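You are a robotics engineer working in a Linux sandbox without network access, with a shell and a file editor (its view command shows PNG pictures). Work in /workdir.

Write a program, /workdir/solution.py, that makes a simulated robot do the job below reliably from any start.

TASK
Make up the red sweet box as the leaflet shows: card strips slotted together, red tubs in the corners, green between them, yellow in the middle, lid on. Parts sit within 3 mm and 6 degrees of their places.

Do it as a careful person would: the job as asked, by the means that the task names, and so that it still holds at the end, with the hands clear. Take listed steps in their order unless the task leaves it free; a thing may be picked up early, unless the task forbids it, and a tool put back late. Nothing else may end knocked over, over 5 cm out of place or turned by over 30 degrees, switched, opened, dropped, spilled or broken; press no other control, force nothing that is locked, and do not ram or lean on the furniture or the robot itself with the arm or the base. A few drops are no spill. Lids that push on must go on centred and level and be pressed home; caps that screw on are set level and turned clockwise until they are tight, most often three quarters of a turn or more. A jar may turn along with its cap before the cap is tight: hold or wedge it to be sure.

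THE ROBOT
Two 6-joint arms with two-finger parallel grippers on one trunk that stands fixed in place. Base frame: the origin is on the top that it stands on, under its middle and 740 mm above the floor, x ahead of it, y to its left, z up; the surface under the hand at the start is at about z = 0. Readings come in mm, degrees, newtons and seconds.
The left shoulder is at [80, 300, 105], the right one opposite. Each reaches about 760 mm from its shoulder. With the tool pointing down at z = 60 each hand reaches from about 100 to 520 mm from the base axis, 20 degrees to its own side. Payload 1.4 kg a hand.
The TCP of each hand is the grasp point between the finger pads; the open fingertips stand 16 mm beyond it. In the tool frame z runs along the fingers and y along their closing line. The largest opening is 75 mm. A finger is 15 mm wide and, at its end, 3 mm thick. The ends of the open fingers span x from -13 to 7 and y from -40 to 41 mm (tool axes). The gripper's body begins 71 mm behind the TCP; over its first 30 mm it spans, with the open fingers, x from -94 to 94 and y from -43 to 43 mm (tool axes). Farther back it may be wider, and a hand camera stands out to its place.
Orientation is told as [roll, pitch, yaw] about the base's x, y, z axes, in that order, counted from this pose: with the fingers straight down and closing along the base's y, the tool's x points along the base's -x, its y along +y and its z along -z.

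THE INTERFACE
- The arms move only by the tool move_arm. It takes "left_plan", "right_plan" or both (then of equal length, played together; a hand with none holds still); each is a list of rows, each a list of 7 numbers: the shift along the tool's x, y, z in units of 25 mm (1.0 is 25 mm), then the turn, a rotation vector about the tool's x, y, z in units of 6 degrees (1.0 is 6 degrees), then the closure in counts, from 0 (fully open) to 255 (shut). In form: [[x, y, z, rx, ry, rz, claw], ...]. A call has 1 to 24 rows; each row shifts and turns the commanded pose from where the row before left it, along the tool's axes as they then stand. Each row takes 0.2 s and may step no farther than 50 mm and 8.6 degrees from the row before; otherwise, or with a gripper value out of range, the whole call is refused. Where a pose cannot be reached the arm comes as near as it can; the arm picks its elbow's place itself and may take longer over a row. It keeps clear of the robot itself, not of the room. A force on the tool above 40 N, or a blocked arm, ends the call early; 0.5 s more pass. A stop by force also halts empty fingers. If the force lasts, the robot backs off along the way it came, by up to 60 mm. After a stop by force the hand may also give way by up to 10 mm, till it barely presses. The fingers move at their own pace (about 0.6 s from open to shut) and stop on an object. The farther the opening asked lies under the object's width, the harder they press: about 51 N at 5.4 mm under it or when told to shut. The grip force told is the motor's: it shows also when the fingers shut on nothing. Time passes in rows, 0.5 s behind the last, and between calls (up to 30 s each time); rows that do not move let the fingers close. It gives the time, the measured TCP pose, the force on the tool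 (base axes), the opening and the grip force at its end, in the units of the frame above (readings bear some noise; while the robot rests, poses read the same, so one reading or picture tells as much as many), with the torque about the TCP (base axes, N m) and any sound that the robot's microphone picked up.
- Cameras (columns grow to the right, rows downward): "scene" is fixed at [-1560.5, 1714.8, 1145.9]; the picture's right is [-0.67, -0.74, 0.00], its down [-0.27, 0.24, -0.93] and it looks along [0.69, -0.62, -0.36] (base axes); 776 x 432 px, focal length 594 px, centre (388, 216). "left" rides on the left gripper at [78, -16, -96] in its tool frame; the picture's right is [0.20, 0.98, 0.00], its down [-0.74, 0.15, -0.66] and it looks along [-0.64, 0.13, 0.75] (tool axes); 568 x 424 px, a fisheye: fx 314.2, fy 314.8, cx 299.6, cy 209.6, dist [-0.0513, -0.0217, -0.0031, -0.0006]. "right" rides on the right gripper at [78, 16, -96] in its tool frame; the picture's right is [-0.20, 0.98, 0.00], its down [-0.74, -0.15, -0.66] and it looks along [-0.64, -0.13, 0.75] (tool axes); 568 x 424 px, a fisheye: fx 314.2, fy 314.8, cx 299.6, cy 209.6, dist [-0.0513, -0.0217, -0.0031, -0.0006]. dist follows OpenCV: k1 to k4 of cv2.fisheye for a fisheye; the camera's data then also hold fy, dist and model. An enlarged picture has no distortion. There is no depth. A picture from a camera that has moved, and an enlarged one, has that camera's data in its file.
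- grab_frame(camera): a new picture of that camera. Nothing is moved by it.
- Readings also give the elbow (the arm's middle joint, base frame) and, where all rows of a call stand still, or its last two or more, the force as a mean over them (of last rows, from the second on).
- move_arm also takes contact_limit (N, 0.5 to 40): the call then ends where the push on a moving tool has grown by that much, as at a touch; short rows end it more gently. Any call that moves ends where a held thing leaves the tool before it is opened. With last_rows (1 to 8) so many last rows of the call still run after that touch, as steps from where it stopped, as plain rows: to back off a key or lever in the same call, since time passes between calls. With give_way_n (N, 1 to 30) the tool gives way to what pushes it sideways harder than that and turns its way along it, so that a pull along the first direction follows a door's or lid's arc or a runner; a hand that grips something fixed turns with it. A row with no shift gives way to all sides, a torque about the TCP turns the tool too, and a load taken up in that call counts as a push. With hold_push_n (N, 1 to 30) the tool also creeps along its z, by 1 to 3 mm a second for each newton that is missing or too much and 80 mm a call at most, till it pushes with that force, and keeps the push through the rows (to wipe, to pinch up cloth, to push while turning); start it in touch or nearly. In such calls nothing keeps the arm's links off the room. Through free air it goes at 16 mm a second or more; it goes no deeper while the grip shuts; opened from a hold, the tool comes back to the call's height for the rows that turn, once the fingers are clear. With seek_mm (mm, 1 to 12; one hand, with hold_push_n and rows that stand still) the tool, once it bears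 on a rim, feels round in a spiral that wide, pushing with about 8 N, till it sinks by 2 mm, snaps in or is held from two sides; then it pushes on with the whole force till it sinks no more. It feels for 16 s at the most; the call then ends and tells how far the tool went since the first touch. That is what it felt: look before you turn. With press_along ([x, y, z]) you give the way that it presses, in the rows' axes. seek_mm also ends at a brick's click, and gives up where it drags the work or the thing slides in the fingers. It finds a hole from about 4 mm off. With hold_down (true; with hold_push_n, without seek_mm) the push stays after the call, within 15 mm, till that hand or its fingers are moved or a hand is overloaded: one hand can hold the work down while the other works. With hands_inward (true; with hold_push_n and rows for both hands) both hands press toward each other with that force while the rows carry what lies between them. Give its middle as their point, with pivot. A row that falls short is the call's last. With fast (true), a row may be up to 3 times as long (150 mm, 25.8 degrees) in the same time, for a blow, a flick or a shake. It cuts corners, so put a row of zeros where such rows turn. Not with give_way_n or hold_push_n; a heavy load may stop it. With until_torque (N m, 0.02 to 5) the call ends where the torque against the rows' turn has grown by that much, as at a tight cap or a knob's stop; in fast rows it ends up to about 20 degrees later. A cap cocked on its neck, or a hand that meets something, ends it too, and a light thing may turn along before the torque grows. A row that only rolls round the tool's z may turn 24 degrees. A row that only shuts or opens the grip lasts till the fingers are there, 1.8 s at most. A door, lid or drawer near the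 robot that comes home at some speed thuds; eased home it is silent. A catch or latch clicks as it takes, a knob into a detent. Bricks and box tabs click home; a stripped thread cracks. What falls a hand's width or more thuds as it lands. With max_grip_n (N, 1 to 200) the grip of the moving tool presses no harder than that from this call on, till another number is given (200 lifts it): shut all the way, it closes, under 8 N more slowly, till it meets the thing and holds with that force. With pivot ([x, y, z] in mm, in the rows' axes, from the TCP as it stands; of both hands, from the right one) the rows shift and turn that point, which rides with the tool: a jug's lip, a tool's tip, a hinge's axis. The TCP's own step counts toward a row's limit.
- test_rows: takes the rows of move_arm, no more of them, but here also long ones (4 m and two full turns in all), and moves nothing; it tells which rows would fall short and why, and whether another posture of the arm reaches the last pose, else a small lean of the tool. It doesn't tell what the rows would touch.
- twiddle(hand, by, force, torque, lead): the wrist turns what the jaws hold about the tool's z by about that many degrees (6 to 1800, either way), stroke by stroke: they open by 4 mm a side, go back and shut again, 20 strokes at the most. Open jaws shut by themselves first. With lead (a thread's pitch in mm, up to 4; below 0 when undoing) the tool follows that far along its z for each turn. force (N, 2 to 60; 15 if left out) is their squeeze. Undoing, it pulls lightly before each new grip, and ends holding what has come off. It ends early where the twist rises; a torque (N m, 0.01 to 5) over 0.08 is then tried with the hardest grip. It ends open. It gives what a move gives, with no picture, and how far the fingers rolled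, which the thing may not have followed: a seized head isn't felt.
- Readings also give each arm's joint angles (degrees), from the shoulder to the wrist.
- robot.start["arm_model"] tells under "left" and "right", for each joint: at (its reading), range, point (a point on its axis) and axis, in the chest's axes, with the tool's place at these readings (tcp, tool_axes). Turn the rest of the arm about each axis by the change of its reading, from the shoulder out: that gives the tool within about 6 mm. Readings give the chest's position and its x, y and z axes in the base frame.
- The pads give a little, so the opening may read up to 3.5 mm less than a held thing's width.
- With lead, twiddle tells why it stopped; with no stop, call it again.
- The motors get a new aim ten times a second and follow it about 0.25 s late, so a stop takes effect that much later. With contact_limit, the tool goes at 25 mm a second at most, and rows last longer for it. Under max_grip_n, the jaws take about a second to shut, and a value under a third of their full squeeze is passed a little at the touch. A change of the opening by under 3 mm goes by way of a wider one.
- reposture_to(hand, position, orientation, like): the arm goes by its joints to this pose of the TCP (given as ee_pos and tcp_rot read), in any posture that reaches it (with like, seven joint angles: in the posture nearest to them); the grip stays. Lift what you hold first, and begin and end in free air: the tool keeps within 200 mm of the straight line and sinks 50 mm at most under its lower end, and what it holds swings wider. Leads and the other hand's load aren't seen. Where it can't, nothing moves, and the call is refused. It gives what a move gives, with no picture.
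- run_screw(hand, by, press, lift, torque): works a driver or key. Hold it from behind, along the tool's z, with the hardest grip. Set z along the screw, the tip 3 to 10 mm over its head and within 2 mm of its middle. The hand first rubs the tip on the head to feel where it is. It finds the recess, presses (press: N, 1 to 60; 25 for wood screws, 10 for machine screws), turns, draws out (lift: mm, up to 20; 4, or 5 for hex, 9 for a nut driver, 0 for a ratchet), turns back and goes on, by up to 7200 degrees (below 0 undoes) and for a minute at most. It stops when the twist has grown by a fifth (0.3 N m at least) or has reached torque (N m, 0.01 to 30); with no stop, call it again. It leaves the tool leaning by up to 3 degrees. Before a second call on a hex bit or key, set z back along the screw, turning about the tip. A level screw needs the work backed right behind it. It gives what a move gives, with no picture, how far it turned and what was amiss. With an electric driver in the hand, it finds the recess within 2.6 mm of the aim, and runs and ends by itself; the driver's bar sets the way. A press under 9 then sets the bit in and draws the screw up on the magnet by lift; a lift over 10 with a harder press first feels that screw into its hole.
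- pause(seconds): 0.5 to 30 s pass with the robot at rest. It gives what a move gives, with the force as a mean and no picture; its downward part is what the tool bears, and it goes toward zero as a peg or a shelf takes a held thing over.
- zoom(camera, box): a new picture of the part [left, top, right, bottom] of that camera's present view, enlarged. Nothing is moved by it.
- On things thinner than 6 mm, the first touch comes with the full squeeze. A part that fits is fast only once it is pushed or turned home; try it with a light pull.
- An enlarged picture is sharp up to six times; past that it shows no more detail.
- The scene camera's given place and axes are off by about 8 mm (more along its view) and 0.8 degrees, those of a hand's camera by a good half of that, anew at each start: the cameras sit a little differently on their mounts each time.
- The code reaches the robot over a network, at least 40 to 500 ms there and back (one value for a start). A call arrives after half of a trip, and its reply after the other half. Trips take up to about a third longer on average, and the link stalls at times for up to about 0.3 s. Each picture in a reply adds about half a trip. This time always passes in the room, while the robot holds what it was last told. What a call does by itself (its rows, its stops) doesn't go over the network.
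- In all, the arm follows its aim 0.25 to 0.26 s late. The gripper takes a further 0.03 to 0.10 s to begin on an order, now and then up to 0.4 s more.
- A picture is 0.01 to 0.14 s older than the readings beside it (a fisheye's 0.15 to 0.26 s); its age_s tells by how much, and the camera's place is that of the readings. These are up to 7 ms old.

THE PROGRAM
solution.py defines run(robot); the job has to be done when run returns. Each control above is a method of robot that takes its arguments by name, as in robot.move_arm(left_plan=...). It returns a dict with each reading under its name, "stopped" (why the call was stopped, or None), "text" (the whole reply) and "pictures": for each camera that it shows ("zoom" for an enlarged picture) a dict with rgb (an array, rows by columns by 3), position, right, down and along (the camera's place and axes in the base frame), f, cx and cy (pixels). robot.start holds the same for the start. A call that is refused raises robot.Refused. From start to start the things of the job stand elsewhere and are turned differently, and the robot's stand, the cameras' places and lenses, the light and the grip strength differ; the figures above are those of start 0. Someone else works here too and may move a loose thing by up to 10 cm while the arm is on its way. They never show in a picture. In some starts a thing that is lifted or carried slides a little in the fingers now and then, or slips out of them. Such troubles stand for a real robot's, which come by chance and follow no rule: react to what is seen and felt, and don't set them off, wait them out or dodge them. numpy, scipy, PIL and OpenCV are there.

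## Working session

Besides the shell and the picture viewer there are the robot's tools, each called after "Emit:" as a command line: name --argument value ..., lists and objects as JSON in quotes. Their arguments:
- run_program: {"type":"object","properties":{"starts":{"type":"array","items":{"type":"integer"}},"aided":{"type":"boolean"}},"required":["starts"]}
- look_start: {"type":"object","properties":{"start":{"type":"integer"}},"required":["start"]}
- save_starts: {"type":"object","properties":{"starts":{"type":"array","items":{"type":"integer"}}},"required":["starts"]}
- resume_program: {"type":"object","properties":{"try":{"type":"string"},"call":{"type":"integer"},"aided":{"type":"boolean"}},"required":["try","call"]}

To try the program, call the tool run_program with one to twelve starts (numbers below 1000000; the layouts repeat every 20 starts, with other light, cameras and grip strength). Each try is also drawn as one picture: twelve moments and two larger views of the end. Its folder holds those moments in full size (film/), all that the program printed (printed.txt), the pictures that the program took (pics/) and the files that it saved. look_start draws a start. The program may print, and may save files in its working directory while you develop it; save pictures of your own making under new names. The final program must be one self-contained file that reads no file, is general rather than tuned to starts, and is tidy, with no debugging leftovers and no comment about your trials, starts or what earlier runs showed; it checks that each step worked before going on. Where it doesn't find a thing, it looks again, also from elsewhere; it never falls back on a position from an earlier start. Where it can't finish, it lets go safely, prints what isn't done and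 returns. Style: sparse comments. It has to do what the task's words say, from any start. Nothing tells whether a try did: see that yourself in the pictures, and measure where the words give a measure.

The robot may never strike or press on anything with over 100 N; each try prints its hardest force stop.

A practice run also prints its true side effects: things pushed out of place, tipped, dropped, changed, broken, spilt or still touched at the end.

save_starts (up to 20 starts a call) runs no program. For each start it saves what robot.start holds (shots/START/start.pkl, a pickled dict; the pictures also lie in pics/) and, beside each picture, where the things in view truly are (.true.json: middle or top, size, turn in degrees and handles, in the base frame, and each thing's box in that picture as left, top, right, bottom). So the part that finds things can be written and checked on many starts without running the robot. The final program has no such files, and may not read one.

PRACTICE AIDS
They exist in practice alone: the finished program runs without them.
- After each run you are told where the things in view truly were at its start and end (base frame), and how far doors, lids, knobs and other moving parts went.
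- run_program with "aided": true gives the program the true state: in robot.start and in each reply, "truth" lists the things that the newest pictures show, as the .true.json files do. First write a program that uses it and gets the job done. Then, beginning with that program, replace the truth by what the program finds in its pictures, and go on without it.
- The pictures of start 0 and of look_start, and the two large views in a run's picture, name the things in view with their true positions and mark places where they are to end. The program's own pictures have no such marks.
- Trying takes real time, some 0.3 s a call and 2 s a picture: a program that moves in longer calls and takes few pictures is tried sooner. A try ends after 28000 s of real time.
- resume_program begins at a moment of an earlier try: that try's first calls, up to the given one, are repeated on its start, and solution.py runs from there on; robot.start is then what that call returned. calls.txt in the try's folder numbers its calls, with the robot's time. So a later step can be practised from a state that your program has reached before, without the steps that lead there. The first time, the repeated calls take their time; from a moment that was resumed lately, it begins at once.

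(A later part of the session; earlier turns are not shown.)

```bash
cd /workdir; cat src/30_vision*
```

```text
# ---------------------------------------------------------------- vision

class View:
    """One picture of a hand camera; all poses here are in the camera's frame."""

    def __init__(self, picture, gains=None):
        rgb = picture["rgb"].astype(np.float32)
        self.dist = picture.get("dist")
        self.focal = np.array([picture["f"], picture.get("fy", picture["f"])])
        self.centre = np.array([picture["cx"], picture["cy"]]) - (0.5 if self.dist is None else 0)
        self.size = np.array(rgb.shape[1::-1])
        self.scale = float(np.clip(self.focal[0] / 600, 1, 2.5))
        high, low = rgb.max(2), rgb.min(2)
        grey = rgb[(low > 0.6 * high) & (high > 50) & (high < 245)]
        if gains is None:
            tint = np.median(grey, axis=0) if len(grey) > 2000 else np.ones(3)
            gains = (tint.mean() / tint).astype(np.float32)
        self.gains, self.rgb = gains, rgb * gains
        lit = cv2.dilate((blur(high, 2) > 6).astype(np.uint8), np.ones((5, 5)))
        self.lens = cv2.erode(lit, np.ones((17, 17))) if self.dist is not None else np.ones_like(lit)
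        self.channels = {}

    def project(self, points):
        xy, z = points[..., :2], points[..., 2:]
        if self.dist is None:
            return self.centre + self.focal * xy / np.maximum(z, 1e-3)
        r = np.linalg.norm(xy, axis=-1, keepdims=True) + 1e-9
        angle = np.arctan2(r, z)
        bend = 1 + sum(k * np.minimum(angle, 1.3) ** (2 * n + 2) for n, k in enumerate(self.dist))
        return self.centre + self.focal * xy * angle * bend / r

    def sample(self, image, pixels, outside=0.0, order=1):
        return map_coordinates(image, [pixels[..., 1], pixels[..., 0]], order=order, cval=outside)

    def clear_of(self, hulls):
        """Mask of the pixels that none of these convex bodies covers."""
        covered = np.zeros_like(self.lens)
        for corners in hulls:
            points = np.vstack([corners, ((corners[:, None] + corners[None]) / 2).reshape(-1, 3)])
            points = points[points[:, 2] > 5]
            if len(points) > 3:
                pixels = np.clip(self.project(points), -3000, 3000).round().astype(np.int32)
                cv2.fillConvexPoly(covered, cv2.convexHull(pixels), 1)
        grow = 2 * int(3 * self.scale) + 1
        return self.lens & (1 - cv2.dilate(covered, np.ones((grow, grow))))

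    def channel(self, name):
        if name not in self.channels:
            r, g, b = np.moveaxis(self.rgb, 2, 0)
            high = self.rgb.max(2)
            ramp = lambda value, start: np.clip((value / (high + 15) - start) / 0.15, 0, 1)
            recipes = {
                "gold": lambda: np.minimum(r, g) - b,
                "dark": lambda: -np.minimum(high, 140),
                "lid line": lambda: g - b,
                "red ring": lambda: g, "green ring": lambda: r, "yellow ring": lambda: -g,
                "red": lambda: ramp(r - 1.2 * g, 0.1) * np.clip((r - 60) / 30, 0, 1),
                "green": lambda: ramp(g - r, 0.15),
                "yellow": lambda: ramp(np.minimum(r, 1.2 * g) - b - 2 * np.maximum(g - r, 0), 0.33),
            }
            self.channels[name] = blur(recipes[name]().astype(np.float32), 0.7 * self.scale)
        return self.channels[name]

    def from_above(self, image, clear, world, corner, size, z, step):
        """The image laid onto the level plane at height z; rows run along y."""
        x, y = np.meshgrid(corner[0] + step * np.arange(size[0]), corner[1] + step * np.arange(size[1]))
        pixels = self.project(apply(world, np.dstack([x, y, np.full(x.shape, z)]))).astype(np.float32)
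        seen = cv2.remap(clear, pixels, None, cv2.INTER_NEAREST).astype(np.float32)
        return cv2.remap(image, pixels, None, cv2.INTER_LINEAR) * seen, seen


class Fit:
    """Models drawn onto a picture, from pose T with covariance prior (mm, degrees).

    Each layer is a model with the mask of where it may be looked for.
    """

    def __init__(self, view, layers, T, prior, reach):
        self.view, self.T = view, T
        self.share, self.count, self.info = 0.0, 0, np.zeros((6, 6))
        layers = [(model, np.where(clear > 0, view.channel(model.channel), np.nan)) for model, clear in layers]
        stiffness, eye = np.linalg.inv(prior), None
        radii = [max(reach * 0.68 ** k, 1.5) for k in range(int(np.log(max(reach, 1.5) / 1.5) / 0.385) + 3)]
        for radius in radii:
            if eye is None or np.linalg.norm(inv(self.T)[:3, 3] - eye) > 3:
                eye = inv(self.T)[:3, 3]
                marks = [model.marks(eye) for model, _ in layers]
            finds = [self.search(image, model.ridge, *mark, radius * view.scale)
                     for (model, image), mark in zip(layers, marks)]
            points, pixels, normals, contrast, found = map(np.concatenate, zip(*finds))
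            if found.sum() < 8:
                return
            for _ in range(3):
                miss = lambda P: ((view.project(apply(P, points)) - pixels) * normals).sum(1) / view.scale
                error = miss(self.T)
                J = np.stack([(miss(self.T @ step) - error) / 0.01 for step in NUDGES], 1)
                noise = max(radius / 3, 0.5)
                weight = found * np.minimum(contrast / 0.6, 1) ** 2 / (noise ** 2 + error ** 2) / 2
                self.info = J.T @ (J * weight[:, None])
                pull = J.T @ (weight * error) + stiffness @ gap(T, self.T)
                self.T = self.T @ nudge(-np.linalg.solve(self.info + stiffness, pull))
        strong = contrast > 0.42
        self.points, self.hit = points[strong], (found & (np.abs(error) < 1.0))[strong]
        self.count = int(self.hit.sum())
        self.share = self.count / max(len(self.hit), 1)

    def search(self, image, ridge, points, tangents, lighter, contrast, radius):
        """For each mark in sight, the best edge or line across it."""
        view = self.view
        pixels = view.project(apply(self.T, points))
        keep = np.isfinite(view.sample(image, pixels, np.nan))
        points, tangents, lighter, pixels = points[keep], tangents[keep], lighter[keep], pixels[keep]
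        along = unit(view.project(apply(self.T, points + 0.1 * tangents)) - pixels)
        normals = along[:, ::-1] * [-1, 1]
        normals *= np.sign(((view.project(apply(self.T, points + 0.1 * lighter)) - pixels) * normals)
                           .sum(1, keepdims=True))
        step, half = 0.5 * view.scale, 5 if ridge else 2
        n = int(radius / step) + 1
        offsets = np.arange(-n - half, n + half + 1) * step
        line = pixels[:, None] + offsets[:, None] * normals[:, None]
        values = np.mean([view.sample(image, line + k * view.scale * along[:, None], np.nan)
                          for k in (-1, 0, 1)], axis=0)
        before, after = values[:, :-2 * half], values[:, 2 * half:]
        if ridge:
            response = values[:, half:-half] - (before + after) / 2
            gate = values[:, half:-half] - np.maximum(before, after)
        else:
            response = gate = after - before
        seen = np.isfinite(response[:, n])
        response, offsets = np.nan_to_num(response), offsets[half:-half]
        middle = response[:, 1:-1]
        peaks = (middle >= response[:, :-2]) & (middle > response[:, 2:]) & (np.nan_to_num(gate[:, 1:-1]) > 7)
        merit = peaks * np.minimum(middle, 60) * np.exp(-0.5 * (offsets[1:-1] / radius) ** 2)
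        best, row = merit.argmax(1) + 1, np.arange(len(points))
        a, b, c = (response[row, best + k] for k in (-1, 0, 1))
        at = offsets[best] + step * np.clip(0.5 * (a - c) / np.minimum(a - 2 * b + c, -1e-6), -1, 1)
        result = points, pixels + at[:, None] * normals, normals, contrast[keep], merit.max(1) > 0
        return [part[seen] for part in result]

    def good(self, share=0.7, count=60):
        return self.share >= share and self.count >= count

    def merit(self):
        return self.count * self.share ** 2


NUDGES = [nudge(0.01 * axis) for axis in np.eye(6)]


def spread(*sigmas):
    return np.diag(np.square(np.array(sigmas, float)))


def peaks_of(score, count, apart):
    """The highest separate peaks of a map, as (score, column, row)."""
    score, found = score.copy(), []
    for _ in range(count):
        _, best, _, (column, row) = cv2.minMaxLoc(score)
        found.append((best, column, row))
        cv2.circle(score, (column, row), apart, float(score.min()), -1)
    return found


TABLE_CORNER, TABLE_SIZE = np.array([20.0, -850.0]), np.array([660, 1450])


def level_guesses(view, clear, world, colour, z, pattern, yaws, count=3):
    """Places (x, y, yaw) on the table where a colour follows pattern(x, y), best first."""
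    step = 4.0
    image, seen = view.from_above(blur(view.channel(colour), 1.5), clear, world, TABLE_CORNER,
                                  (TABLE_SIZE / step).astype(int), z, step)
    image = blur(image - 0.25 * seen, 1.0)
    x, y = np.meshgrid(*[np.arange(-42, 43) * step] * 2)
    scores = []
    for yaw in yaws:
        c, s = np.cos(yaw * DEG), np.sin(yaw * DEG)
        kernel = pattern(c * x + s * y, c * y - s * x).astype(np.float32)
        scores.append(cv2.filter2D(image, -1, kernel / np.maximum(kernel, 0).sum(),
                                   borderType=cv2.BORDER_CONSTANT))
    which = np.argmax(scores, axis=0)
    return [(*(TABLE_CORNER + step * np.array([column, row])), yaws[which[row, column]])
            for score, column, row in peaks_of(np.max(scores, axis=0), count, 5) if score > 0.08]


def band(r, low, high):
    return (r >= low) & (r <= high)


def box_pattern(x, y):
    r = np.maximum(np.abs(x), np.abs(y))
    return band(r, 88, 102) - 0.4 * band(r, 62, 78) - 0.25 * band(r, 112, 124)


def cross_pattern(x, y):
    """The green tubs of the filled box."""
    x, y = np.abs(x), np.abs(y)
    arms = np.hypot(np.maximum(x, y) - PITCH, np.minimum(x, y)) < TUB_R
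    return arms - 0.2 * (~arms & (np.maximum(x, y) < 95))


def lid_pattern(x, y):
    r = np.maximum(np.abs(x), np.abs(y))
    return band(r, 82, 104) - 0.3 * band(r, 25, 65) - 0.2 * band(r, 118, 134)


def rack_pattern(seats):
    def pattern(x, y):
        off = np.min([np.abs(y - seat) for seat in seats], axis=0)
        inside = (np.abs(x) < 92) & (off < 7)
        around = ((np.abs(x) > 102) | (off > 25)) & (np.abs(x) < 125) & (off < 45)
        return inside - 0.7 * around * inside.sum() / around.sum()
    return pattern


def ring_fit(view, colour, T, prior, reach):
    """A tub's top, found by its printed ring; None if that does not show."""
    fit = Fit(view, [(RINGS[colour], view.hand)], T, prior, reach)
    return fit if fit.good(0.6, 22) else None


def tint(view, colour, fit):
    """How well the cap around a ring has this colour, from 0 to 1."""
    return view.sample(view.channel(colour), view.project(apply(fit.T, fit.points[fit.hit] * 1.13))).mean()


def find_tubs(view, world):
    """The upright tubs in a picture, as (colour, fit); world is the base frame's pose."""
    step, z, clear, tubs = 1.5, 59.0, view.hand, []
    eye = inv(world)[:3, 3]
    corner, size = eye[:2] - 330, (440, 440)
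    r = np.hypot(*np.meshgrid(*[np.arange(-20, 21) * step] * 2))
    disc, ring = band(r, 0, 26).astype(np.float32), np.exp(-0.5 * ((r - TUB_RING) / 1.5) ** 2).astype(np.float32)
    for colour in RINGS:
        lines = view.from_above(view.channel(colour + " ring"), clear, world, corner, size, z, step)[0]
        lines = np.clip((lines - cv2.morphologyEx(lines, cv2.MORPH_OPEN, np.ones((5, 5)))) / 25, 0, 1)
        fill = view.from_above(view.channel(colour), clear, world, corner, size, z, step)[0]
        score = cv2.filter2D(lines, -1, ring / ring.sum()) * cv2.filter2D(fill, -1, disc / disc.sum())
        for value, column, row in peaks_of(score, 7, 16):
            if value > 0.02:
                T = world @ shift(*(corner + step * np.array([column, row])), z)
                fit = ring_fit(view, colour, T, spread(8, 8, 8, 1.5, 1.5, 0.1), 6)
                if fit and tint(view, colour, fit) > 0.35:
                    if all(np.linalg.norm(fit.T[:3, 3] - other.T[:3, 3]) > 30 for _, other in tubs):
                        tubs.append((colour, fit))
    return tubs


def fit_fingers(view, opening, T):
    """The tool's true pose, from the outline of the fingers."""
    model = Solid([(hull, (1, 1)) for hull in finger_hulls(opening)], "dark", 2.0)
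    keep = model.points[:, 2] > -48
    model.points, model.tangents = model.points[keep], model.tangents[keep]
    points, _, inward, _ = model.marks(inv(T)[:3, 3])
    image = blur(view.channel("dark"), 1.5)
    offsets = block(*[np.arange(-14, 15, 2.0)] * 2, np.arange(-21, 22, 3.0))
    tone = lambda side: view.sample(image, view.project(apply(T, points + side * inward) + offsets[:, None]), -140)
    inner = tone(1.2)
    score = np.minimum(inner - tone(-1.2), 25).mean(1) - 0.3 * inner.std(1)
    fits = [Fit(view, [(model, view.lens)], shift(*offset) @ T, spread(8, 8, 8, 0.4, 0.4, 0.4), 5)
            for offset in offsets[np.argsort(-score)[:3]]]
    return max(fits, key=Fit.merit)


LID = lid_model()
RINGS = {colour: ring_model(colour) for colour in ("red", "green", "yellow")}


def slot_dip(view, strip):
    """How much darker a strip's top edge is at the slots; negative where it does not show."""
    dips = []
    for side in (-1, 1):
        pixels = view.project(apply(strip, block(side * np.arange(16, 48, 0.5), (-0.7, 0, 0.7), [0])))
        gold = view.sample(view.channel("gold"), pixels).reshape(-1, 3).max(1)
        beside = min(np.median(gold[:16]), np.median(gold[-16:]))
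        if view.sample(view.hand, pixels, order=0).all() and beside > 40:
            dips.append(max(1 - gold[20:44].min() / beside, 0))
    return max(dips, default=-1)
```

```bash
cd /workdir; cat src/40_kin* src/50_arm*
```

```text
# ---------------------------------------------------------------- kinematics

def angle_about(axis, u, v):
    return np.arctan2(axis @ np.cross(u, v), u @ v - (axis @ u) * (axis @ v)) / DEG


class Chain:
    """An arm's joints (degrees): a swivel, three parallel hinges and a crossed wrist pair."""

    def __init__(self, start, hand):
        model = start["arm_model"][hand]
        real = np.linalg.norm(model["axis"], axis=1) > 0.5
        chest = pose(np.array(start["chest axes"]).T, start["chest position"])
        self.at, self.range = np.array(model["at"])[real], np.array(model["range"])[real]
        self.points = apply(chest, np.array(model["point"])[real])
        self.axes = unit(np.array(model["axis"])[real] @ chest[:3, :3].T)
        u, _, v = np.linalg.svd(np.array(model["tool_axes"]).T)
        self.home = chest @ pose(u @ v, model["tcp"])
        self.wrist = self.points[5] + self.axes[5] * ((self.points[4] - self.points[5]) @ self.axes[5])

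    def turn(self, joint, angle):
        R = rot(self.axes[joint] * angle * DEG)
        return pose(R, self.points[joint] - R @ self.points[joint])

    def forward(self, q):
        T = self.home
        for joint in range(5, -1, -1):
            T = self.turn(joint, q[joint] - self.at[joint]) @ T
        return T

    def inverse(self, T):
        """Joint angles for a pose; the elbow comes out negative where it is too far away."""
        a, p = self.axes, self.points
        moved = T @ inv(self.home)
        swivel = angle_about(a[0], self.wrist - p[0], apply(moved, self.wrist) - p[0])
        moved = self.turn(0, -swivel) @ moved
        last = moved[:3, :3] @ a[5]
        tilt = np.sign(a[1] @ np.cross(a[4], a[5])) * (np.arcsin(a[1] @ last) - np.arcsin(a[1] @ a[5])) / DEG
        pitch = angle_about(a[1], self.turn(4, tilt)[:3, :3] @ a[5], last)
        R = rot(a[1] * pitch * DEG)
        reach = apply(moved, self.wrist) + R @ (p[3] - self.wrist) - p[1]
        upper, fore = p[2] - p[1], p[3] - p[2]
        cosine = (reach @ reach - upper @ upper - fore @ fore) / 2 / np.sqrt((upper @ upper) * (fore @ fore))
        bend = np.arccos(max(cosine, -1)) / DEG if cosine < 1 else 100 * (1 - cosine)
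        elbow = bend - angle_about(a[1], upper, fore)
        shoulder = angle_about(a[1], apply(self.turn(2, elbow), p[3]) - p[1], reach)
        roll = angle_about(a[5], a[4], (R @ self.turn(4, tilt)[:3, :3]).T @ moved[:3, :3] @ a[4])
        return self.at + [swivel, shoulder, elbow, pitch - shoulder - elbow, tilt, roll]

    def room(self, q):
        """Degrees left to the nearest joint limit; a stretched elbow counts as one."""
        left = np.minimum(q - self.range[:, 0], self.range[:, 1] - q)
        return min(left.min(), (q[2] - 12) / 3)
class Filter:
    """Kalman filter for the arms' errors and the places of box, rack and lid."""

    def __init__(self):
        self.x, self.P = np.zeros(0), np.zeros((0, 0))

    def add(self, sigmas):
        part = np.arange(len(sigmas)) + len(self.x)
        self.x, self.P = np.r_[self.x, np.zeros(len(part))], block_diag(self.P, spread(*sigmas))
        return part

    def loosen(self, part, sigmas, keep=1.0):
        """Let a part drift by sigmas, remembering the share keep of it."""
        self.x[part] *= keep
        self.P[part] *= keep
        self.P[:, part] *= keep
        self.P[part, part] += np.square(sigmas)

    @staticmethod
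    def linear(predict, x):
        T = predict(x)
        return T, np.stack([gap(T, predict(x + step)) / 0.01 for step in 0.01 * np.eye(len(x))], 1)

    def expect(self, predict):
        T, H = self.linear(predict, self.x)
        return T, H @ self.P @ H.T

    def correct(self, predict, fit, roughness, limit=np.inf):
        """Take in a fit, unless its surprise is over the limit."""
        noise = np.linalg.inv(fit.info + 1e-3 * np.eye(6)) + spread(0.2, 0.2, 0.25, 0.08, 0.08, 0.06) * roughness ** 2
        x = self.x
        for _ in range(2):
            T, H = self.linear(predict, x)
            miss = gap(T, fit.T) + H @ (x - self.x)
            weight = np.linalg.inv(H @ self.P @ H.T + noise)
            gain = self.P @ H.T @ weight
            x = self.x + gain @ miss
        self.surprise = miss @ weight @ miss
        if self.surprise > limit:
            return False
        P = self.P - gain @ H @ self.P
        self.x, self.P = x, (P + P.T) / 2
        return True


# ---------------------------------------------------------------- arms

# Degrees by which friction makes each joint trail its aim.
TRAIL = np.array([0.27, 0.62, 0.42, 0.42, 0.55, 0.38])
# Part of the tool's error that holds only near the present posture.
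SLACK = np.array([0.7, 0.7, 0.5, 0.17, 0.17, 0.2])
FINGERTIPS = block([0], (-25, 25), [16])


class Arm:
    """An arm that moves to true poses, as far as the filter knows its errors."""

    def __init__(self, robot, hand, estimate):
        self.robot, self.hand, self.estimate = robot, hand, estimate
        self.side = 1 if hand == "left" else -1
        self.chain = Chain(robot.start, hand)
        self.base = self.chain.points[0]
        self.offsets, self.slopes = estimate.add([2.5] * 6), estimate.add([0.015] * 6)
        self.footing, self.tip = estimate.add([3, 1, 1]), estimate.add([2, 2, 2, 0.4, 0.4, 0.4])
        self.slack = estimate.add(SLACK)
        self.note(robot.start)
        self.aim, self.q_seen, self.claw, self.gains = self.read, self.q, 0.0, None
        self.mount = inv(camera_pose(robot.start["pictures"][hand])) @ self.read
        self.load = None

    def note(self, reply):
        roll, pitch, yaw = reply[self.hand + "_tcp_rot"]
        self.read = tool(reply[self.hand + "_ee_pos"], yaw, -pitch, roll)
        self.q = self.chain.inverse(self.read)
        self.opening = reply[self.hand + "_opening"]

    def fading(self, q):
        return np.exp(-np.linalg.norm(q - self.q_seen) / 40)

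    def pose_at(self, q, x):
        bent = q - self.chain.at
        bent[3] = bent[1:4].sum()
        rise, about_x, about_y = x[self.footing]
        footing = shift(*self.base) @ nudge([0, 0, rise, about_x, about_y, 0]) @ shift(*-self.base)
        return (footing @ self.chain.forward(q + x[self.offsets] + x[self.slopes] * bent)
                @ nudge(x[self.tip] + self.fading(q) * x[self.slack]))

    def where(self):
        return self.pose_at(self.q, self.estimate.x)

    def world(self):
        """The base frame as the camera sees it."""
        return self.mount @ inv(self.where())

    def joints(self, T, rounds=3):
        q = self.chain.inverse(T)
        for _ in range(rounds):
            q = np.clip(q, self.chain.range[:, 0] - 10, self.chain.range[:, 1] + 10)
            q = self.chain.inverse(T @ inv(self.pose_at(q, self.estimate.x)) @ self.chain.forward(q))
        return q

    def eased(self, T):
        """Joints for T, with the fingers tipped outward as far as the limits need."""
        across = unit(np.cross(T[:3, 3] - self.base, [0, 0, 1]))
        for lean in np.r_[0:8, 8:36:2]:
            q = self.joints(pose(rot(across * lean * DEG) @ T[:3, :3], T[:3, 3]))
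            if self.chain.room(q) > 1:
                return q
        raise Trouble(f"the {self.hand} arm does not reach {T[:3, 3].round()}")

    def send(self, rows, **options):
        reply = self.robot.move_arm(**{self.hand + "_plan": [[*map(float, row), self.claw] for row in rows]},
                                    **options)
        self.note(reply)
        done = not reply["stopped"] and not any("reach" in key for key in reply)
        if not done:
            self.aim = self.read
        if self.load and (self.opening < self.load.widths[0] or "left the tool" in str(reply["stopped"])):
            load, self.load = self.load, None
            raise Slipped(f"the {load.name} has slipped from the fingers")
        return done

    def play(self, path, free=True):
        """Follow joint angles, one row each, with the aim led ahead of the friction."""
        path, rows = [self.q, *path], []
        for k in range(1, len(path)):
            way = path[k] - path[max(k - 4, 0)]
            lead = TRAIL * np.sign(way) * np.clip(np.abs(way) / 0.05 - 1, 0, 1)
            step = gap(self.aim, self.chain.forward(path[k] + lead))
            n = int(max(np.linalg.norm(step[:3]) / 45, np.linalg.norm(step[3:]) / 8)) + 1
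            for part in range(n):
                row = gap(self.aim, self.chain.forward(path[k] + lead)) / (n - part)
                self.aim = self.aim @ nudge(row)
                rows.append(row / [25, 25, 25, 6, 6, 6])
        rows.append(np.zeros(6))
        if not all(self.send(rows[k:k + 24]) for k in range(0, len(rows), 24)):
            return False
        if free:
            miss = np.clip(path[-1] - self.q, -0.6, 0.6)
            self.aim = self.chain.forward(self.chain.inverse(self.aim) - 0.35 * miss)
        return True

    def straight(self, A, B, step):
        turn = gap(A, B)[3:]
        n = int(max(np.linalg.norm(B[:3, 3] - A[:3, 3]) / step, np.linalg.norm(turn) / 5)) + 1
        return [self.eased(pose(A[:3, :3] @ rot(turn * DEG * s), A[:3, 3] + s * (B[:3, 3] - A[:3, 3])))
                for s in np.arange(1, n + 1) / n]

    def line(self, T, step=8.0, free=True):
        return self.play(self.straight(self.where(), T, step), free)

    def relax(self):
        self.play([self.q], free=False)

    def rise(self, height, step=8.0):
        return self.line(shift(z=height) @ self.where(), step)

    def travel(self, T, height):
        """Up to the height, across by the joints, and down to T."""
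        start = self.where()
        up, over = (shift(z=max(height - P[2, 3], 0)) @ P for P in (start, T))
        path = self.straight(start, up, 12) if up[2, 3] - start[2, 3] > 2 else []
        first, last = self.eased(up), self.eased(over)
        n = int(max(np.linalg.norm(over[:3, 3] - up[:3, 3]) / 28, np.abs(last - first).max() / 5)) + 2
        for s in np.arange(1, n + 1) / n:
            s -= 0.5 * np.sin(2 * np.pi * s) / (2 * np.pi)
            P = self.pose_at(first + s * (last - first), self.estimate.x)
            P[2, 3] = up[2, 3] + s * (over[2, 3] - up[2, 3])
            path.append(self.eased(P))
        if over[2, 3] - T[2, 3] > 2:
            path += self.straight(over, T, 10)
        if not self.play(path):
            raise Trouble(f"the {self.hand} arm was stopped on its way")
        self.note(self.robot.pause(seconds=0.5))

    def off(self, T, points):
        """How far these points of the tool are from their places at T; height counts half."""
        return np.linalg.norm((apply(self.where(), points) - apply(T, points)) * [1, 1, 0.5], axis=1).max()

    def settle(self, T, points=FINGERTIPS, within=1.0, tries=6):
        for _ in range(tries):
            if self.off(T, points) < within:
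                return True
            self.line(T)
        return self.off(T, points) < 2 * within

    def grip(self, opening, force=200):
        self.claw = float(np.clip(255 * (1 - opening / 75), 0, 255))
        self.send(np.zeros((3, 6)), max_grip_n=force)

    def view(self, box=None):
        """A new picture, with the mask of what the hand and its load leave in sight."""
        if box is None:
            picture = self.robot.grab_frame(camera=self.hand)["pictures"][self.hand]
        else:
            picture = self.robot.zoom(camera=self.hand, box=list(box))["pictures"]["zoom"]
        view = View(picture, self.gains if box is not None else None)
        self.gains = view.gains
        view.hand = view.clear_of([apply(self.mount, hull) for hull in gripper_hulls(self.opening)])
        return view


def camera_pose(picture):
    u, _, v = np.linalg.svd(np.array([picture["right"], picture["down"], picture["along"]]).T)
    return pose(u @ v, picture["position"])
```

```bash
cd /workdir; cat src/60_things* src/70_job*
```

```text
# ---------------------------------------------------------------- things

class Landmark:
    """A thing on the table whose place the filter keeps; guides are (colour, height, pattern)."""
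    known = False

    def __init__(self, estimate):
        self.estimate, self.part = estimate, estimate.add([1, 1, 1])

    def place(self):
        return flat(*self.estimate.x[self.part])

    def disturb(self, distance, angle):
        self.estimate.loosen(self.part, [distance, distance, angle])

    def layers(self, view, T, clear):
        return [(self.model, clear)]


class Box(Landmark):
    name, symmetry, marks, usual, roughness = "box", 90, 130, (300, -50), 1.0
    bulk = block((-106, 106), (-106, 106), (0, FLOOR + TUB_H))

    def __init__(self, estimate):
        super().__init__(estimate)
        self.strips, self.tubs, self.cover = [], {}, None
        self.rebuild()

    def rebuild(self):
        self.model = Solid(box_pieces() + [piece for strip in self.strips for piece in strip_pieces(*strip)])
        self.guides = [("yellow", 38, box_pattern)]
        if len(self.tubs) >= 5:
            self.guides.append(("green", FLOOR + TUB_H, cross_pattern))

    def layers(self, view, T, clear):
        """The gold edges that the tubs leave in sight, and the rings of the measured tubs."""
        if self.cover is not None:
            clear = clear & view.clear_of([apply(T @ self.cover, hull) for hull in LidLoad.hulls])
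        between = clear & view.clear_of([tub_hull(T @ shift(*tub.top)) for tub in self.tubs.values()])
        return [(self.model, between)] + [(ring_model(tub.colour, tub.top, 28), clear)
                                          for tub in self.tubs.values() if tub.measured]


class Rack(Landmark):
    name, symmetry, marks, usual, roughness = "rack", 180, 90, (300, -270), 2.2
    bulk = block((-100, 100), (-62, 62), (0, RACK_TOP))

    def __init__(self, estimate):
        super().__init__(estimate)
        self.strips = dict.fromkeys(RACK_SEATS, False)
        self.rebuild()

    def rebuild(self):
        self.model = Solid(rack_pieces(self.strips))
        self.guides = [("yellow", 36, rack_pattern(list(self.strips) or RACK_SEATS))]


def cell_top(cell):
    return shift(PITCH * cell[0], PITCH * cell[1], FLOOR + TUB_H)


class Tub:
    """An upright tub, known by the middle of its top."""
    measured = False

    def __init__(self, colour, top):
        self.colour, self.top = colour, top

    def apart(self, point):
        return np.linalg.norm(self.top[:2] - point[:2])


IN_HAND = (200, 0, 400, 200)


class Load:
    """A thing to carry; T is its pose in the tool frame.

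    It goes to its seat by legs: the height to align at, the miss that will do, the heights to stop at.
    """
    T, origin, presses = None, None, ()

    def gripped(self, arm):
        pass

    def refit(self, arm, view):
        """Measure the pose in the fingers again; it may have slid or swung between the pads."""
        slides = [nudge([x, 0, z, 0, swing, 0]) for x in (-6, 0, 6) for z in (0, 6) for swing in (-16, -8, 0, 8, 16)]
        fit = self.match(view, arm.mount @ self.T)
        if not fit.good(0.85, self.marks):
            fit = max([fit] + [self.match(view, arm.mount @ slide @ self.T) for slide in slides], key=Fit.merit)
        self.fit = fit
        if fit.good(0.6, self.marks):
            self.T = inv(arm.mount) @ fit.T


class StripLoad(Load):
    name, opening, force, widths, depth, lift = "strip", 24, 200, (1.1, 4.5), 16, 42
    clearance, release, marks = 78, 20, 40
    grasps = [tool((0, 0, 0), 0, lean) for lean in (0, 10, 20)]
    legs, presses = [(40, 2.5, (33, 24, 10, 0))], (7,)
    hulls = [block((-92, 92), (-2, 2), (0, -STRIP_H))]
    points = block((-92, 92), [0], [-STRIP_H])

    def __init__(self, slots_up):
        self.model = Solid(strip_pieces(slots_up), spacing=1.0)

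    def match(self, view, T):
        return Fit(view, [(self.model, view.hand)], T, spread(2, 0.02, 2, 0.03, 2, 0.03), 6)

    def refit(self, arm, view):
        super().refit(arm, arm.view(IN_HAND))

    def gripped(self, arm):
        """Seen edge-on, its height is best known from the rack; the picture gives the rest."""
        view = arm.view(IN_HAND)
        fit = Fit(view, [(self.model, view.hand)], arm.mount @ self.T, spread(1, 1, 0.02, 1, 0.02, 1), 8)
        self.fit = fit
        if fit.good(0.5, self.marks):
            self.T = inv(arm.mount) @ fit.T


class TubLoad(Load):
    opening, force, widths, depth, lift = 68, 30, (46, 57), 12, 44
    clearance, release, marks = 72, 64, 22
    grasps = [tool((0, 0, 4), 0, lean) for lean in (-10, 0, 10, 20, 30)]
    legs = [(40, 7.0, (26, 12, 4)), (2, 1.5, ())]
    hulls = [tub_hull(np.eye(4))]
    points = block([0], [0], (0, -TUB_H))

    def __init__(self, colour):
        self.colour, self.name = colour, colour + " tub"

    def match(self, view, T):
        return Fit(view, [(RINGS[self.colour], view.hand)], T, spread(4, 1, 4, 2, 6, 0.1), 10)


class LidLoad(Load):
    name, opening, force, widths, depth, lift = "lid", 50, 40, (20, 30), 14, 52
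    clearance, release, marks = 72, 50, 40
    grasps = [tool((0, 0, KNOB_TOP + 2), yaw, lean) for yaw in (0, 30, 60) for lean in (10, 20)]
    legs, presses = [(44, 5.0, (34, 27)), (24, 2.0, (18, 13, 8, 2))], (6, 18)
    hulls = lid_hulls()
    points = block((-100, 100), (-100, 100), [0])

    def match(self, view, T):
        return Fit(view, [(LID, view.hand)], T, spread(3, 3, 3, 3, 3, 3), 12)
# ---------------------------------------------------------------- seeing and handling

# Places to look from, about an arm's base: radius, azimuth and the hand's turn, inward.
LOOKOUTS = ((200, 10, 0), (260, 60, -25), (230, -45, 15), (370, 25, 0), (370, -25, 0),
            (380, 60, 0), (240, -30, 80), (240, 45, -80), (330, -65, 0))
LOOK_HEIGHT = 120.0


class Bench:
    """What the robot knows of the table, and the moves that all steps share."""

    def __init__(self, robot):
        self.robot, self.estimate = robot, Filter()
        self.arms = self.left, self.right = [Arm(robot, hand, self.estimate) for hand in ("left", "right")]
        self.box, self.rack = Box(self.estimate), Rack(self.estimate)
        self.tubs, self.lid, self.busy = [], flat(330, -500), list(self.arms)

    # ---- moving

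    def use(self, arm):
        for other in self.busy:
            if other is not arm:
                other.travel(tool((200, 470 * other.side, 125), 50 * other.side), 125)
        self.busy = [arm]

    def safe_height(self, arm, T):
        if arm.load is None:
            return 105
        return arm.load.clearance + T[2, 3] - apply(T @ arm.load.T, arm.load.points)[:, 2].min()

    def go(self, arm, T):
        """Travel to T above everything on the table, with the other arm out of the way."""
        self.use(arm)
        arm.travel(T, self.safe_height(arm, T))

    def overlook(self, arm, spot, turn=0.0, lean=0.0):
        """Go where the hand's camera has a good view of a spot on the table."""
        way = np.asarray(spot[:2]) - arm.base[:2]
        yaw = np.arctan2(way[1], way[0]) / DEG + turn
        way = way - 35 * flat(0, 0, yaw)[:2, 0]
        way = unit(way) * np.clip(np.linalg.norm(way), 175, 410)
        if arm.load:
            lean = tool_angles(inv(arm.load.T))[1]
        T = tool((*(arm.base[:2] + way), LOOK_HEIGHT), yaw, lean)
        self.go(arm, shift(z=max(self.safe_height(arm, T) - LOOK_HEIGHT, 0)) @ T)

    def lookouts(self, arm, spot, spot_first=False):
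        """Visit the arm's lookouts, the nearest to a spot first."""
        stops = [(arm.base[:2] + (radius + 35) * flat(0, 0, -arm.side * azimuth)[:2, 0], -arm.side * turn)
                 for radius, azimuth, turn in LOOKOUTS]
        stops.sort(key=lambda stop: np.linalg.norm(stop[0] - spot[:2]))
        for place, turn in [(spot, 0)] * spot_first + stops:
            self.overlook(arm, place, turn)
            yield

    # ---- looking

    def sight(self, arm, thing, view=None):
        """Find a landmark in a picture and learn from it; false if it does not show."""
        view = view or arm.view()
        estimate, world = self.estimate, arm.world()
        held = [apply(arm.mount @ arm.load.T, hull) for hull in arm.load.hulls] if arm.load else []
        clear = view.hand & view.clear_of(held)
        keep = min(arm.fading(arm.q), 0.95)
        estimate.loosen(arm.slack, SLACK * np.sqrt(1 - keep ** 2), keep)
        arm.q_seen = arm.q

        def predict(x):
            return arm.mount @ inv(arm.pose_at(arm.q, x)) @ flat(*x[thing.part])

        def match(T, prior, reach):
            return Fit(view, thing.layers(view, T, clear), T, prior, reach)

        fit = None
        if thing.known:
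            T, doubt = estimate.expect(predict)
            reach = np.clip(3 * np.sqrt(np.trace(doubt[:3, :3])), 6, 14)
            fit = match(T, 4 * doubt + spread(3, 3, 1.5, 0.5, 0.5, 1.5), reach)
        if not (fit and fit.good(0.65, 45)):
            if thing is not self.box and self.box.known:
                clear = clear & view.clear_of([apply(world @ self.box.place(), self.box.bulk)])
            yaws = estimate.x[thing.part][2] + np.arange(-thing.symmetry / 2, thing.symmetry / 2, 5)
            guesses = [guess for guide in thing.guides for guess in level_guesses(view, clear, world, *guide, yaws)]
            fits = [match(world @ flat(*guess), spread(12, 12, 15, 3, 3, 5), 14) for guess in guesses]
            fits = [match(fit.T, spread(5, 5, 5, 2, 2, 2), 5) for fit in fits if fit.good(0.5, 30)]
            fit = max(fits, key=Fit.merit, default=None)
            if not (fit and fit.good(0.7, thing.marks)):
                return False
            place = inv(world) @ fit.T
            estimate.x[thing.part] = *place[:2, 3], heading(place)
            thing.disturb(100, 30)
            thing.known = True
        if not estimate.correct(predict, fit, thing.roughness, limit=30):
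            thing.disturb(20, 8)
            estimate.correct(predict, fit, thing.roughness)
        self.fit = fit
        return True

    def find(self, arm, thing):
        """Look for a landmark where it was last, then from everywhere else."""
        spot = thing.place()[:2, 3] if thing.known else np.array(thing.usual)
        if not any(self.sight(arm, thing) for _ in self.lookouts(arm, spot, True)):
            raise Trouble(f"the {thing.name} is not to be seen")

    def notice_lid(self, arm, view):
        """The lid's pose if it is in the picture; it may lie on the table or on the box."""
        world, layers = arm.world(), [(LID, view.hand)]
        fit = Fit(view, layers, world @ self.lid, spread(6, 6, 6, 2, 2, 3), 14)
        if not fit.good(0.75, 60):
            yaws = heading(self.lid) + np.arange(-45, 45, 5)
            fits = [Fit(view, layers, world @ flat(*guess, z), spread(12, 12, 15, 5, 5, 5), 16) for z in (0, 25, 50)
                    for guess in level_guesses(view, view.hand, world, "red", LID_H + z, lid_pattern, yaws)]
            fit = max(fits, key=Fit.merit, default=None)
            if not (fit and fit.good(0.75, 70)):
                return None
        self.fit = fit
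        self.lid = inv(world) @ fit.T
        return self.lid

    def notice_tubs(self, arm, view):
        """Bring the list of loose tubs up to date; gives those in the picture."""
        world, placed = arm.world(), self.placed_tubs()
        seen = [Tub(colour, (inv(world) @ fit.T)[:3, 3]) for colour, fit in find_tubs(view, world)]
        seen = [tub for tub in seen if all(tub.apart(top) > 20 for top in placed)]
        self.tubs = [old for old in self.tubs if all(old.apart(tub.top) > 45 for tub in seen)] + seen
        return seen

    def placed_tubs(self):
        return [apply(self.box.place(), tub.top) for tub in self.box.tubs.values()]

    # ---- planning

    def comfort(self, arm, T, lift):
        """How well an arm works from T up to lift above it; minus infinity if not at all."""
        q = arm.joints(T, 1)
        room = min(arm.chain.room(q), arm.chain.room(arm.joints(shift(z=lift) @ T, 1)))
        body = apply(T, [(85, -16 * arm.side, -90), (-15, 70, -80), (-15, -70, -80), (-90, 0, -80)])
        posts = np.array([self.left.base, self.right.base, (0, 0, 0)])
        space = np.linalg.norm(body[:, None, :2] - posts[:, :2], axis=2).min()
        if room < 1.5 or space < 55:
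            return -np.inf
        lean = abs(tool_angles(T)[1] - 3)
        return min(room, 7) + min(space, 100) / 8 - abs(q[5]) / 60 - lean / 25 - max(lean - 18, 0) / 2

    def crowding(self, T, opening):
        """A penalty for open fingers at T coming near the tubs around them."""
        tops = [top for top in self.placed_tubs() + [tub.top for tub in self.tubs]
                if 25 < np.linalg.norm(top[:2] - T[:2, 3]) < 120]
        low, high = np.array(FINGER[:2])
        cuts = [low + s * (high - low) for s in np.linspace(0, 1, 10)]
        corners = apply(T, [(x, side * (opening / 2 + y), z) for z, near, far, inner, outer in cuts
                            for x, y in ((near, outer), (far, inner + 1.5)) for side in (-1, 1)])
        space = min((np.linalg.norm(corner[:2] - top[:2]) - TUB_R for top in tops for corner in corners
                     if corner[2] < top[2] + 2), default=99)
        return np.inf if space < 0.5 else max(8 - space, 0)

    def options(self, load, places, opening=None):
        """For each arm and grasp, the best of these equal poses of the load, as (score, index)."""
        result = {}
        for k, grasp in enumerate(load.grasps):
            poses = [place @ grasp for place in places]
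            penalties = [self.crowding(T, opening) if opening else 0 for T in poses]
            for arm in self.arms:
                result[arm, k] = max((self.comfort(arm, T, load.lift) - penalty, index)
                                     for index, (T, penalty) in enumerate(zip(poses, penalties)))
        return result

    def best_way(self, source, target):
        """The best way to carry between two sets of options."""
        return max((Way(score + target[arm, k][0] + (arm in self.busy), arm, k, index)
                    for (arm, k), (score, index) in source.items()), key=lambda way: way.score)

    # ---- taking and putting

    def take(self, arm, load, grasp, place, locate):
        """Grip the load at place; locate(view) gives its pose afresh, or None."""
        def look():
            now = locate(arm.view())
            if now is None or np.abs(gap(place, now)).max() > 25:
                raise Trouble(f"the {load.name} is not where it was")
            return now @ grasp

        self.go(arm, shift(z=load.depth + 28) @ place @ grasp)
        arm.grip(load.opening)
        goal = look()
        arm.settle(shift(z=load.depth + 7) @ goal, within=1.5)
        arm.line(goal, 5)
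        for _ in range(3):
            goal = look()
            if arm.off(goal, FINGERTIPS) < 1.5:
                break
            if arm.off(goal, FINGERTIPS) > 6:
                raise Trouble(f"the {load.name} is not between the fingers")
            arm.settle(goal)
        before = arm.where()
        arm.grip(0, load.force)
        if not load.widths[0] <= arm.opening <= load.widths[1]:
            arm.grip(load.opening)
            raise Trouble(f"the fingers missed the {load.name}")
        load.T = inv(before) @ goal @ inv(grasp)
        load.T[1, 3] -= apply(load.T, grasp[:3, 3])[1]
        arm.load, load.origin = load, goal @ inv(grasp)
        load.gripped(arm)
        arm.rise(load.lift, 5)

    def align(self, arm, thing, seat, height, enough):
        """Bring the load over its seat in a landmark, by sight; gives the tool's goal or None."""
        load = arm.load
        for _ in range(5):
            view = arm.view()
            load.refit(arm, view)
            if not self.sight(arm, thing, view):
                return None
            goal, points = thing.place() @ seat @ inv(load.T), apply(load.T, load.points)
            off = arm.off(shift(z=height) @ goal, points)
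            if off > (25 if height >= 40 else 7):
                return None
            if arm.settle(shift(z=height) @ goal, points, 0.8) and off < enough:
                return goal
        return None

    def lower(self, arm, goal, stages):
        """Go down by stages; false if the load meets something above its seat."""
        for height in stages:
            arm.line(shift(z=height) @ goal, 3, free=height > 5)
            if arm.where()[2, 3] - goal[2, 3] > max(height, 0) + 3.5:
                return False
        return True

    def seat(self, arm, thing, seat):
        """From above, bring the load into its seat; false if it does not get there."""
        for height, enough, stages in arm.load.legs:
            goal = self.align(arm, thing, seat, height, enough)
            if goal is None or not self.lower(arm, goal, stages):
                return False
        for depth in arm.load.presses:
            arm.line(shift(z=-depth) @ goal, 3, free=False)
        if arm.load.presses:
            arm.relax()
        return True

    def put(self, arm, thing, seats):
        """Set the load into one of these equal seats of a landmark and let go; gives that seat."""
        load, tried = arm.load, np.zeros(len(seats))
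        for _ in range(5):
            poses = [thing.place() @ seat @ inv(load.T) for seat in seats]
            scores = [self.comfort(arm, T, load.lift - 8) - isinstance(load, TubLoad) * min(self.crowding(T, 62), 20)
                      for T in poses]
            best = np.argmax(scores - 3 * tried)
            if scores[best] == -np.inf:
                break
            tried[best] += 1
            self.go(arm, shift(z=load.lift) @ poses[best])
            if self.seat(arm, thing, seats[best]):
                self.release(arm)
                thing.disturb(1, 0.5)
                return seats[best]
            arm.rise(max(poses[best][2, 3] + load.lift - arm.where()[2, 3], 1), 5)
            thing.disturb(3, 1)
            self.find(arm, thing)
        raise Trouble(f"the {load.name} does not go into its place")

    def release(self, arm):
        load, arm.load = arm.load, None
        arm.grip(load.release)
        arm.rise(load.depth + 16, 6)

    def put_back(self, arm):
        """Set the load down where it was taken."""
        load = arm.load
        goal = load.origin @ inv(load.T)
        self.go(arm, shift(z=load.lift) @ goal)
        arm.settle(shift(z=16) @ goal, apply(load.T, load.points), 0.6)
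        self.lower(arm, goal, range(12, -5, -4))
        arm.relax()
        self.release(arm)


Way = namedtuple("Way", "score arm grasp index")
```

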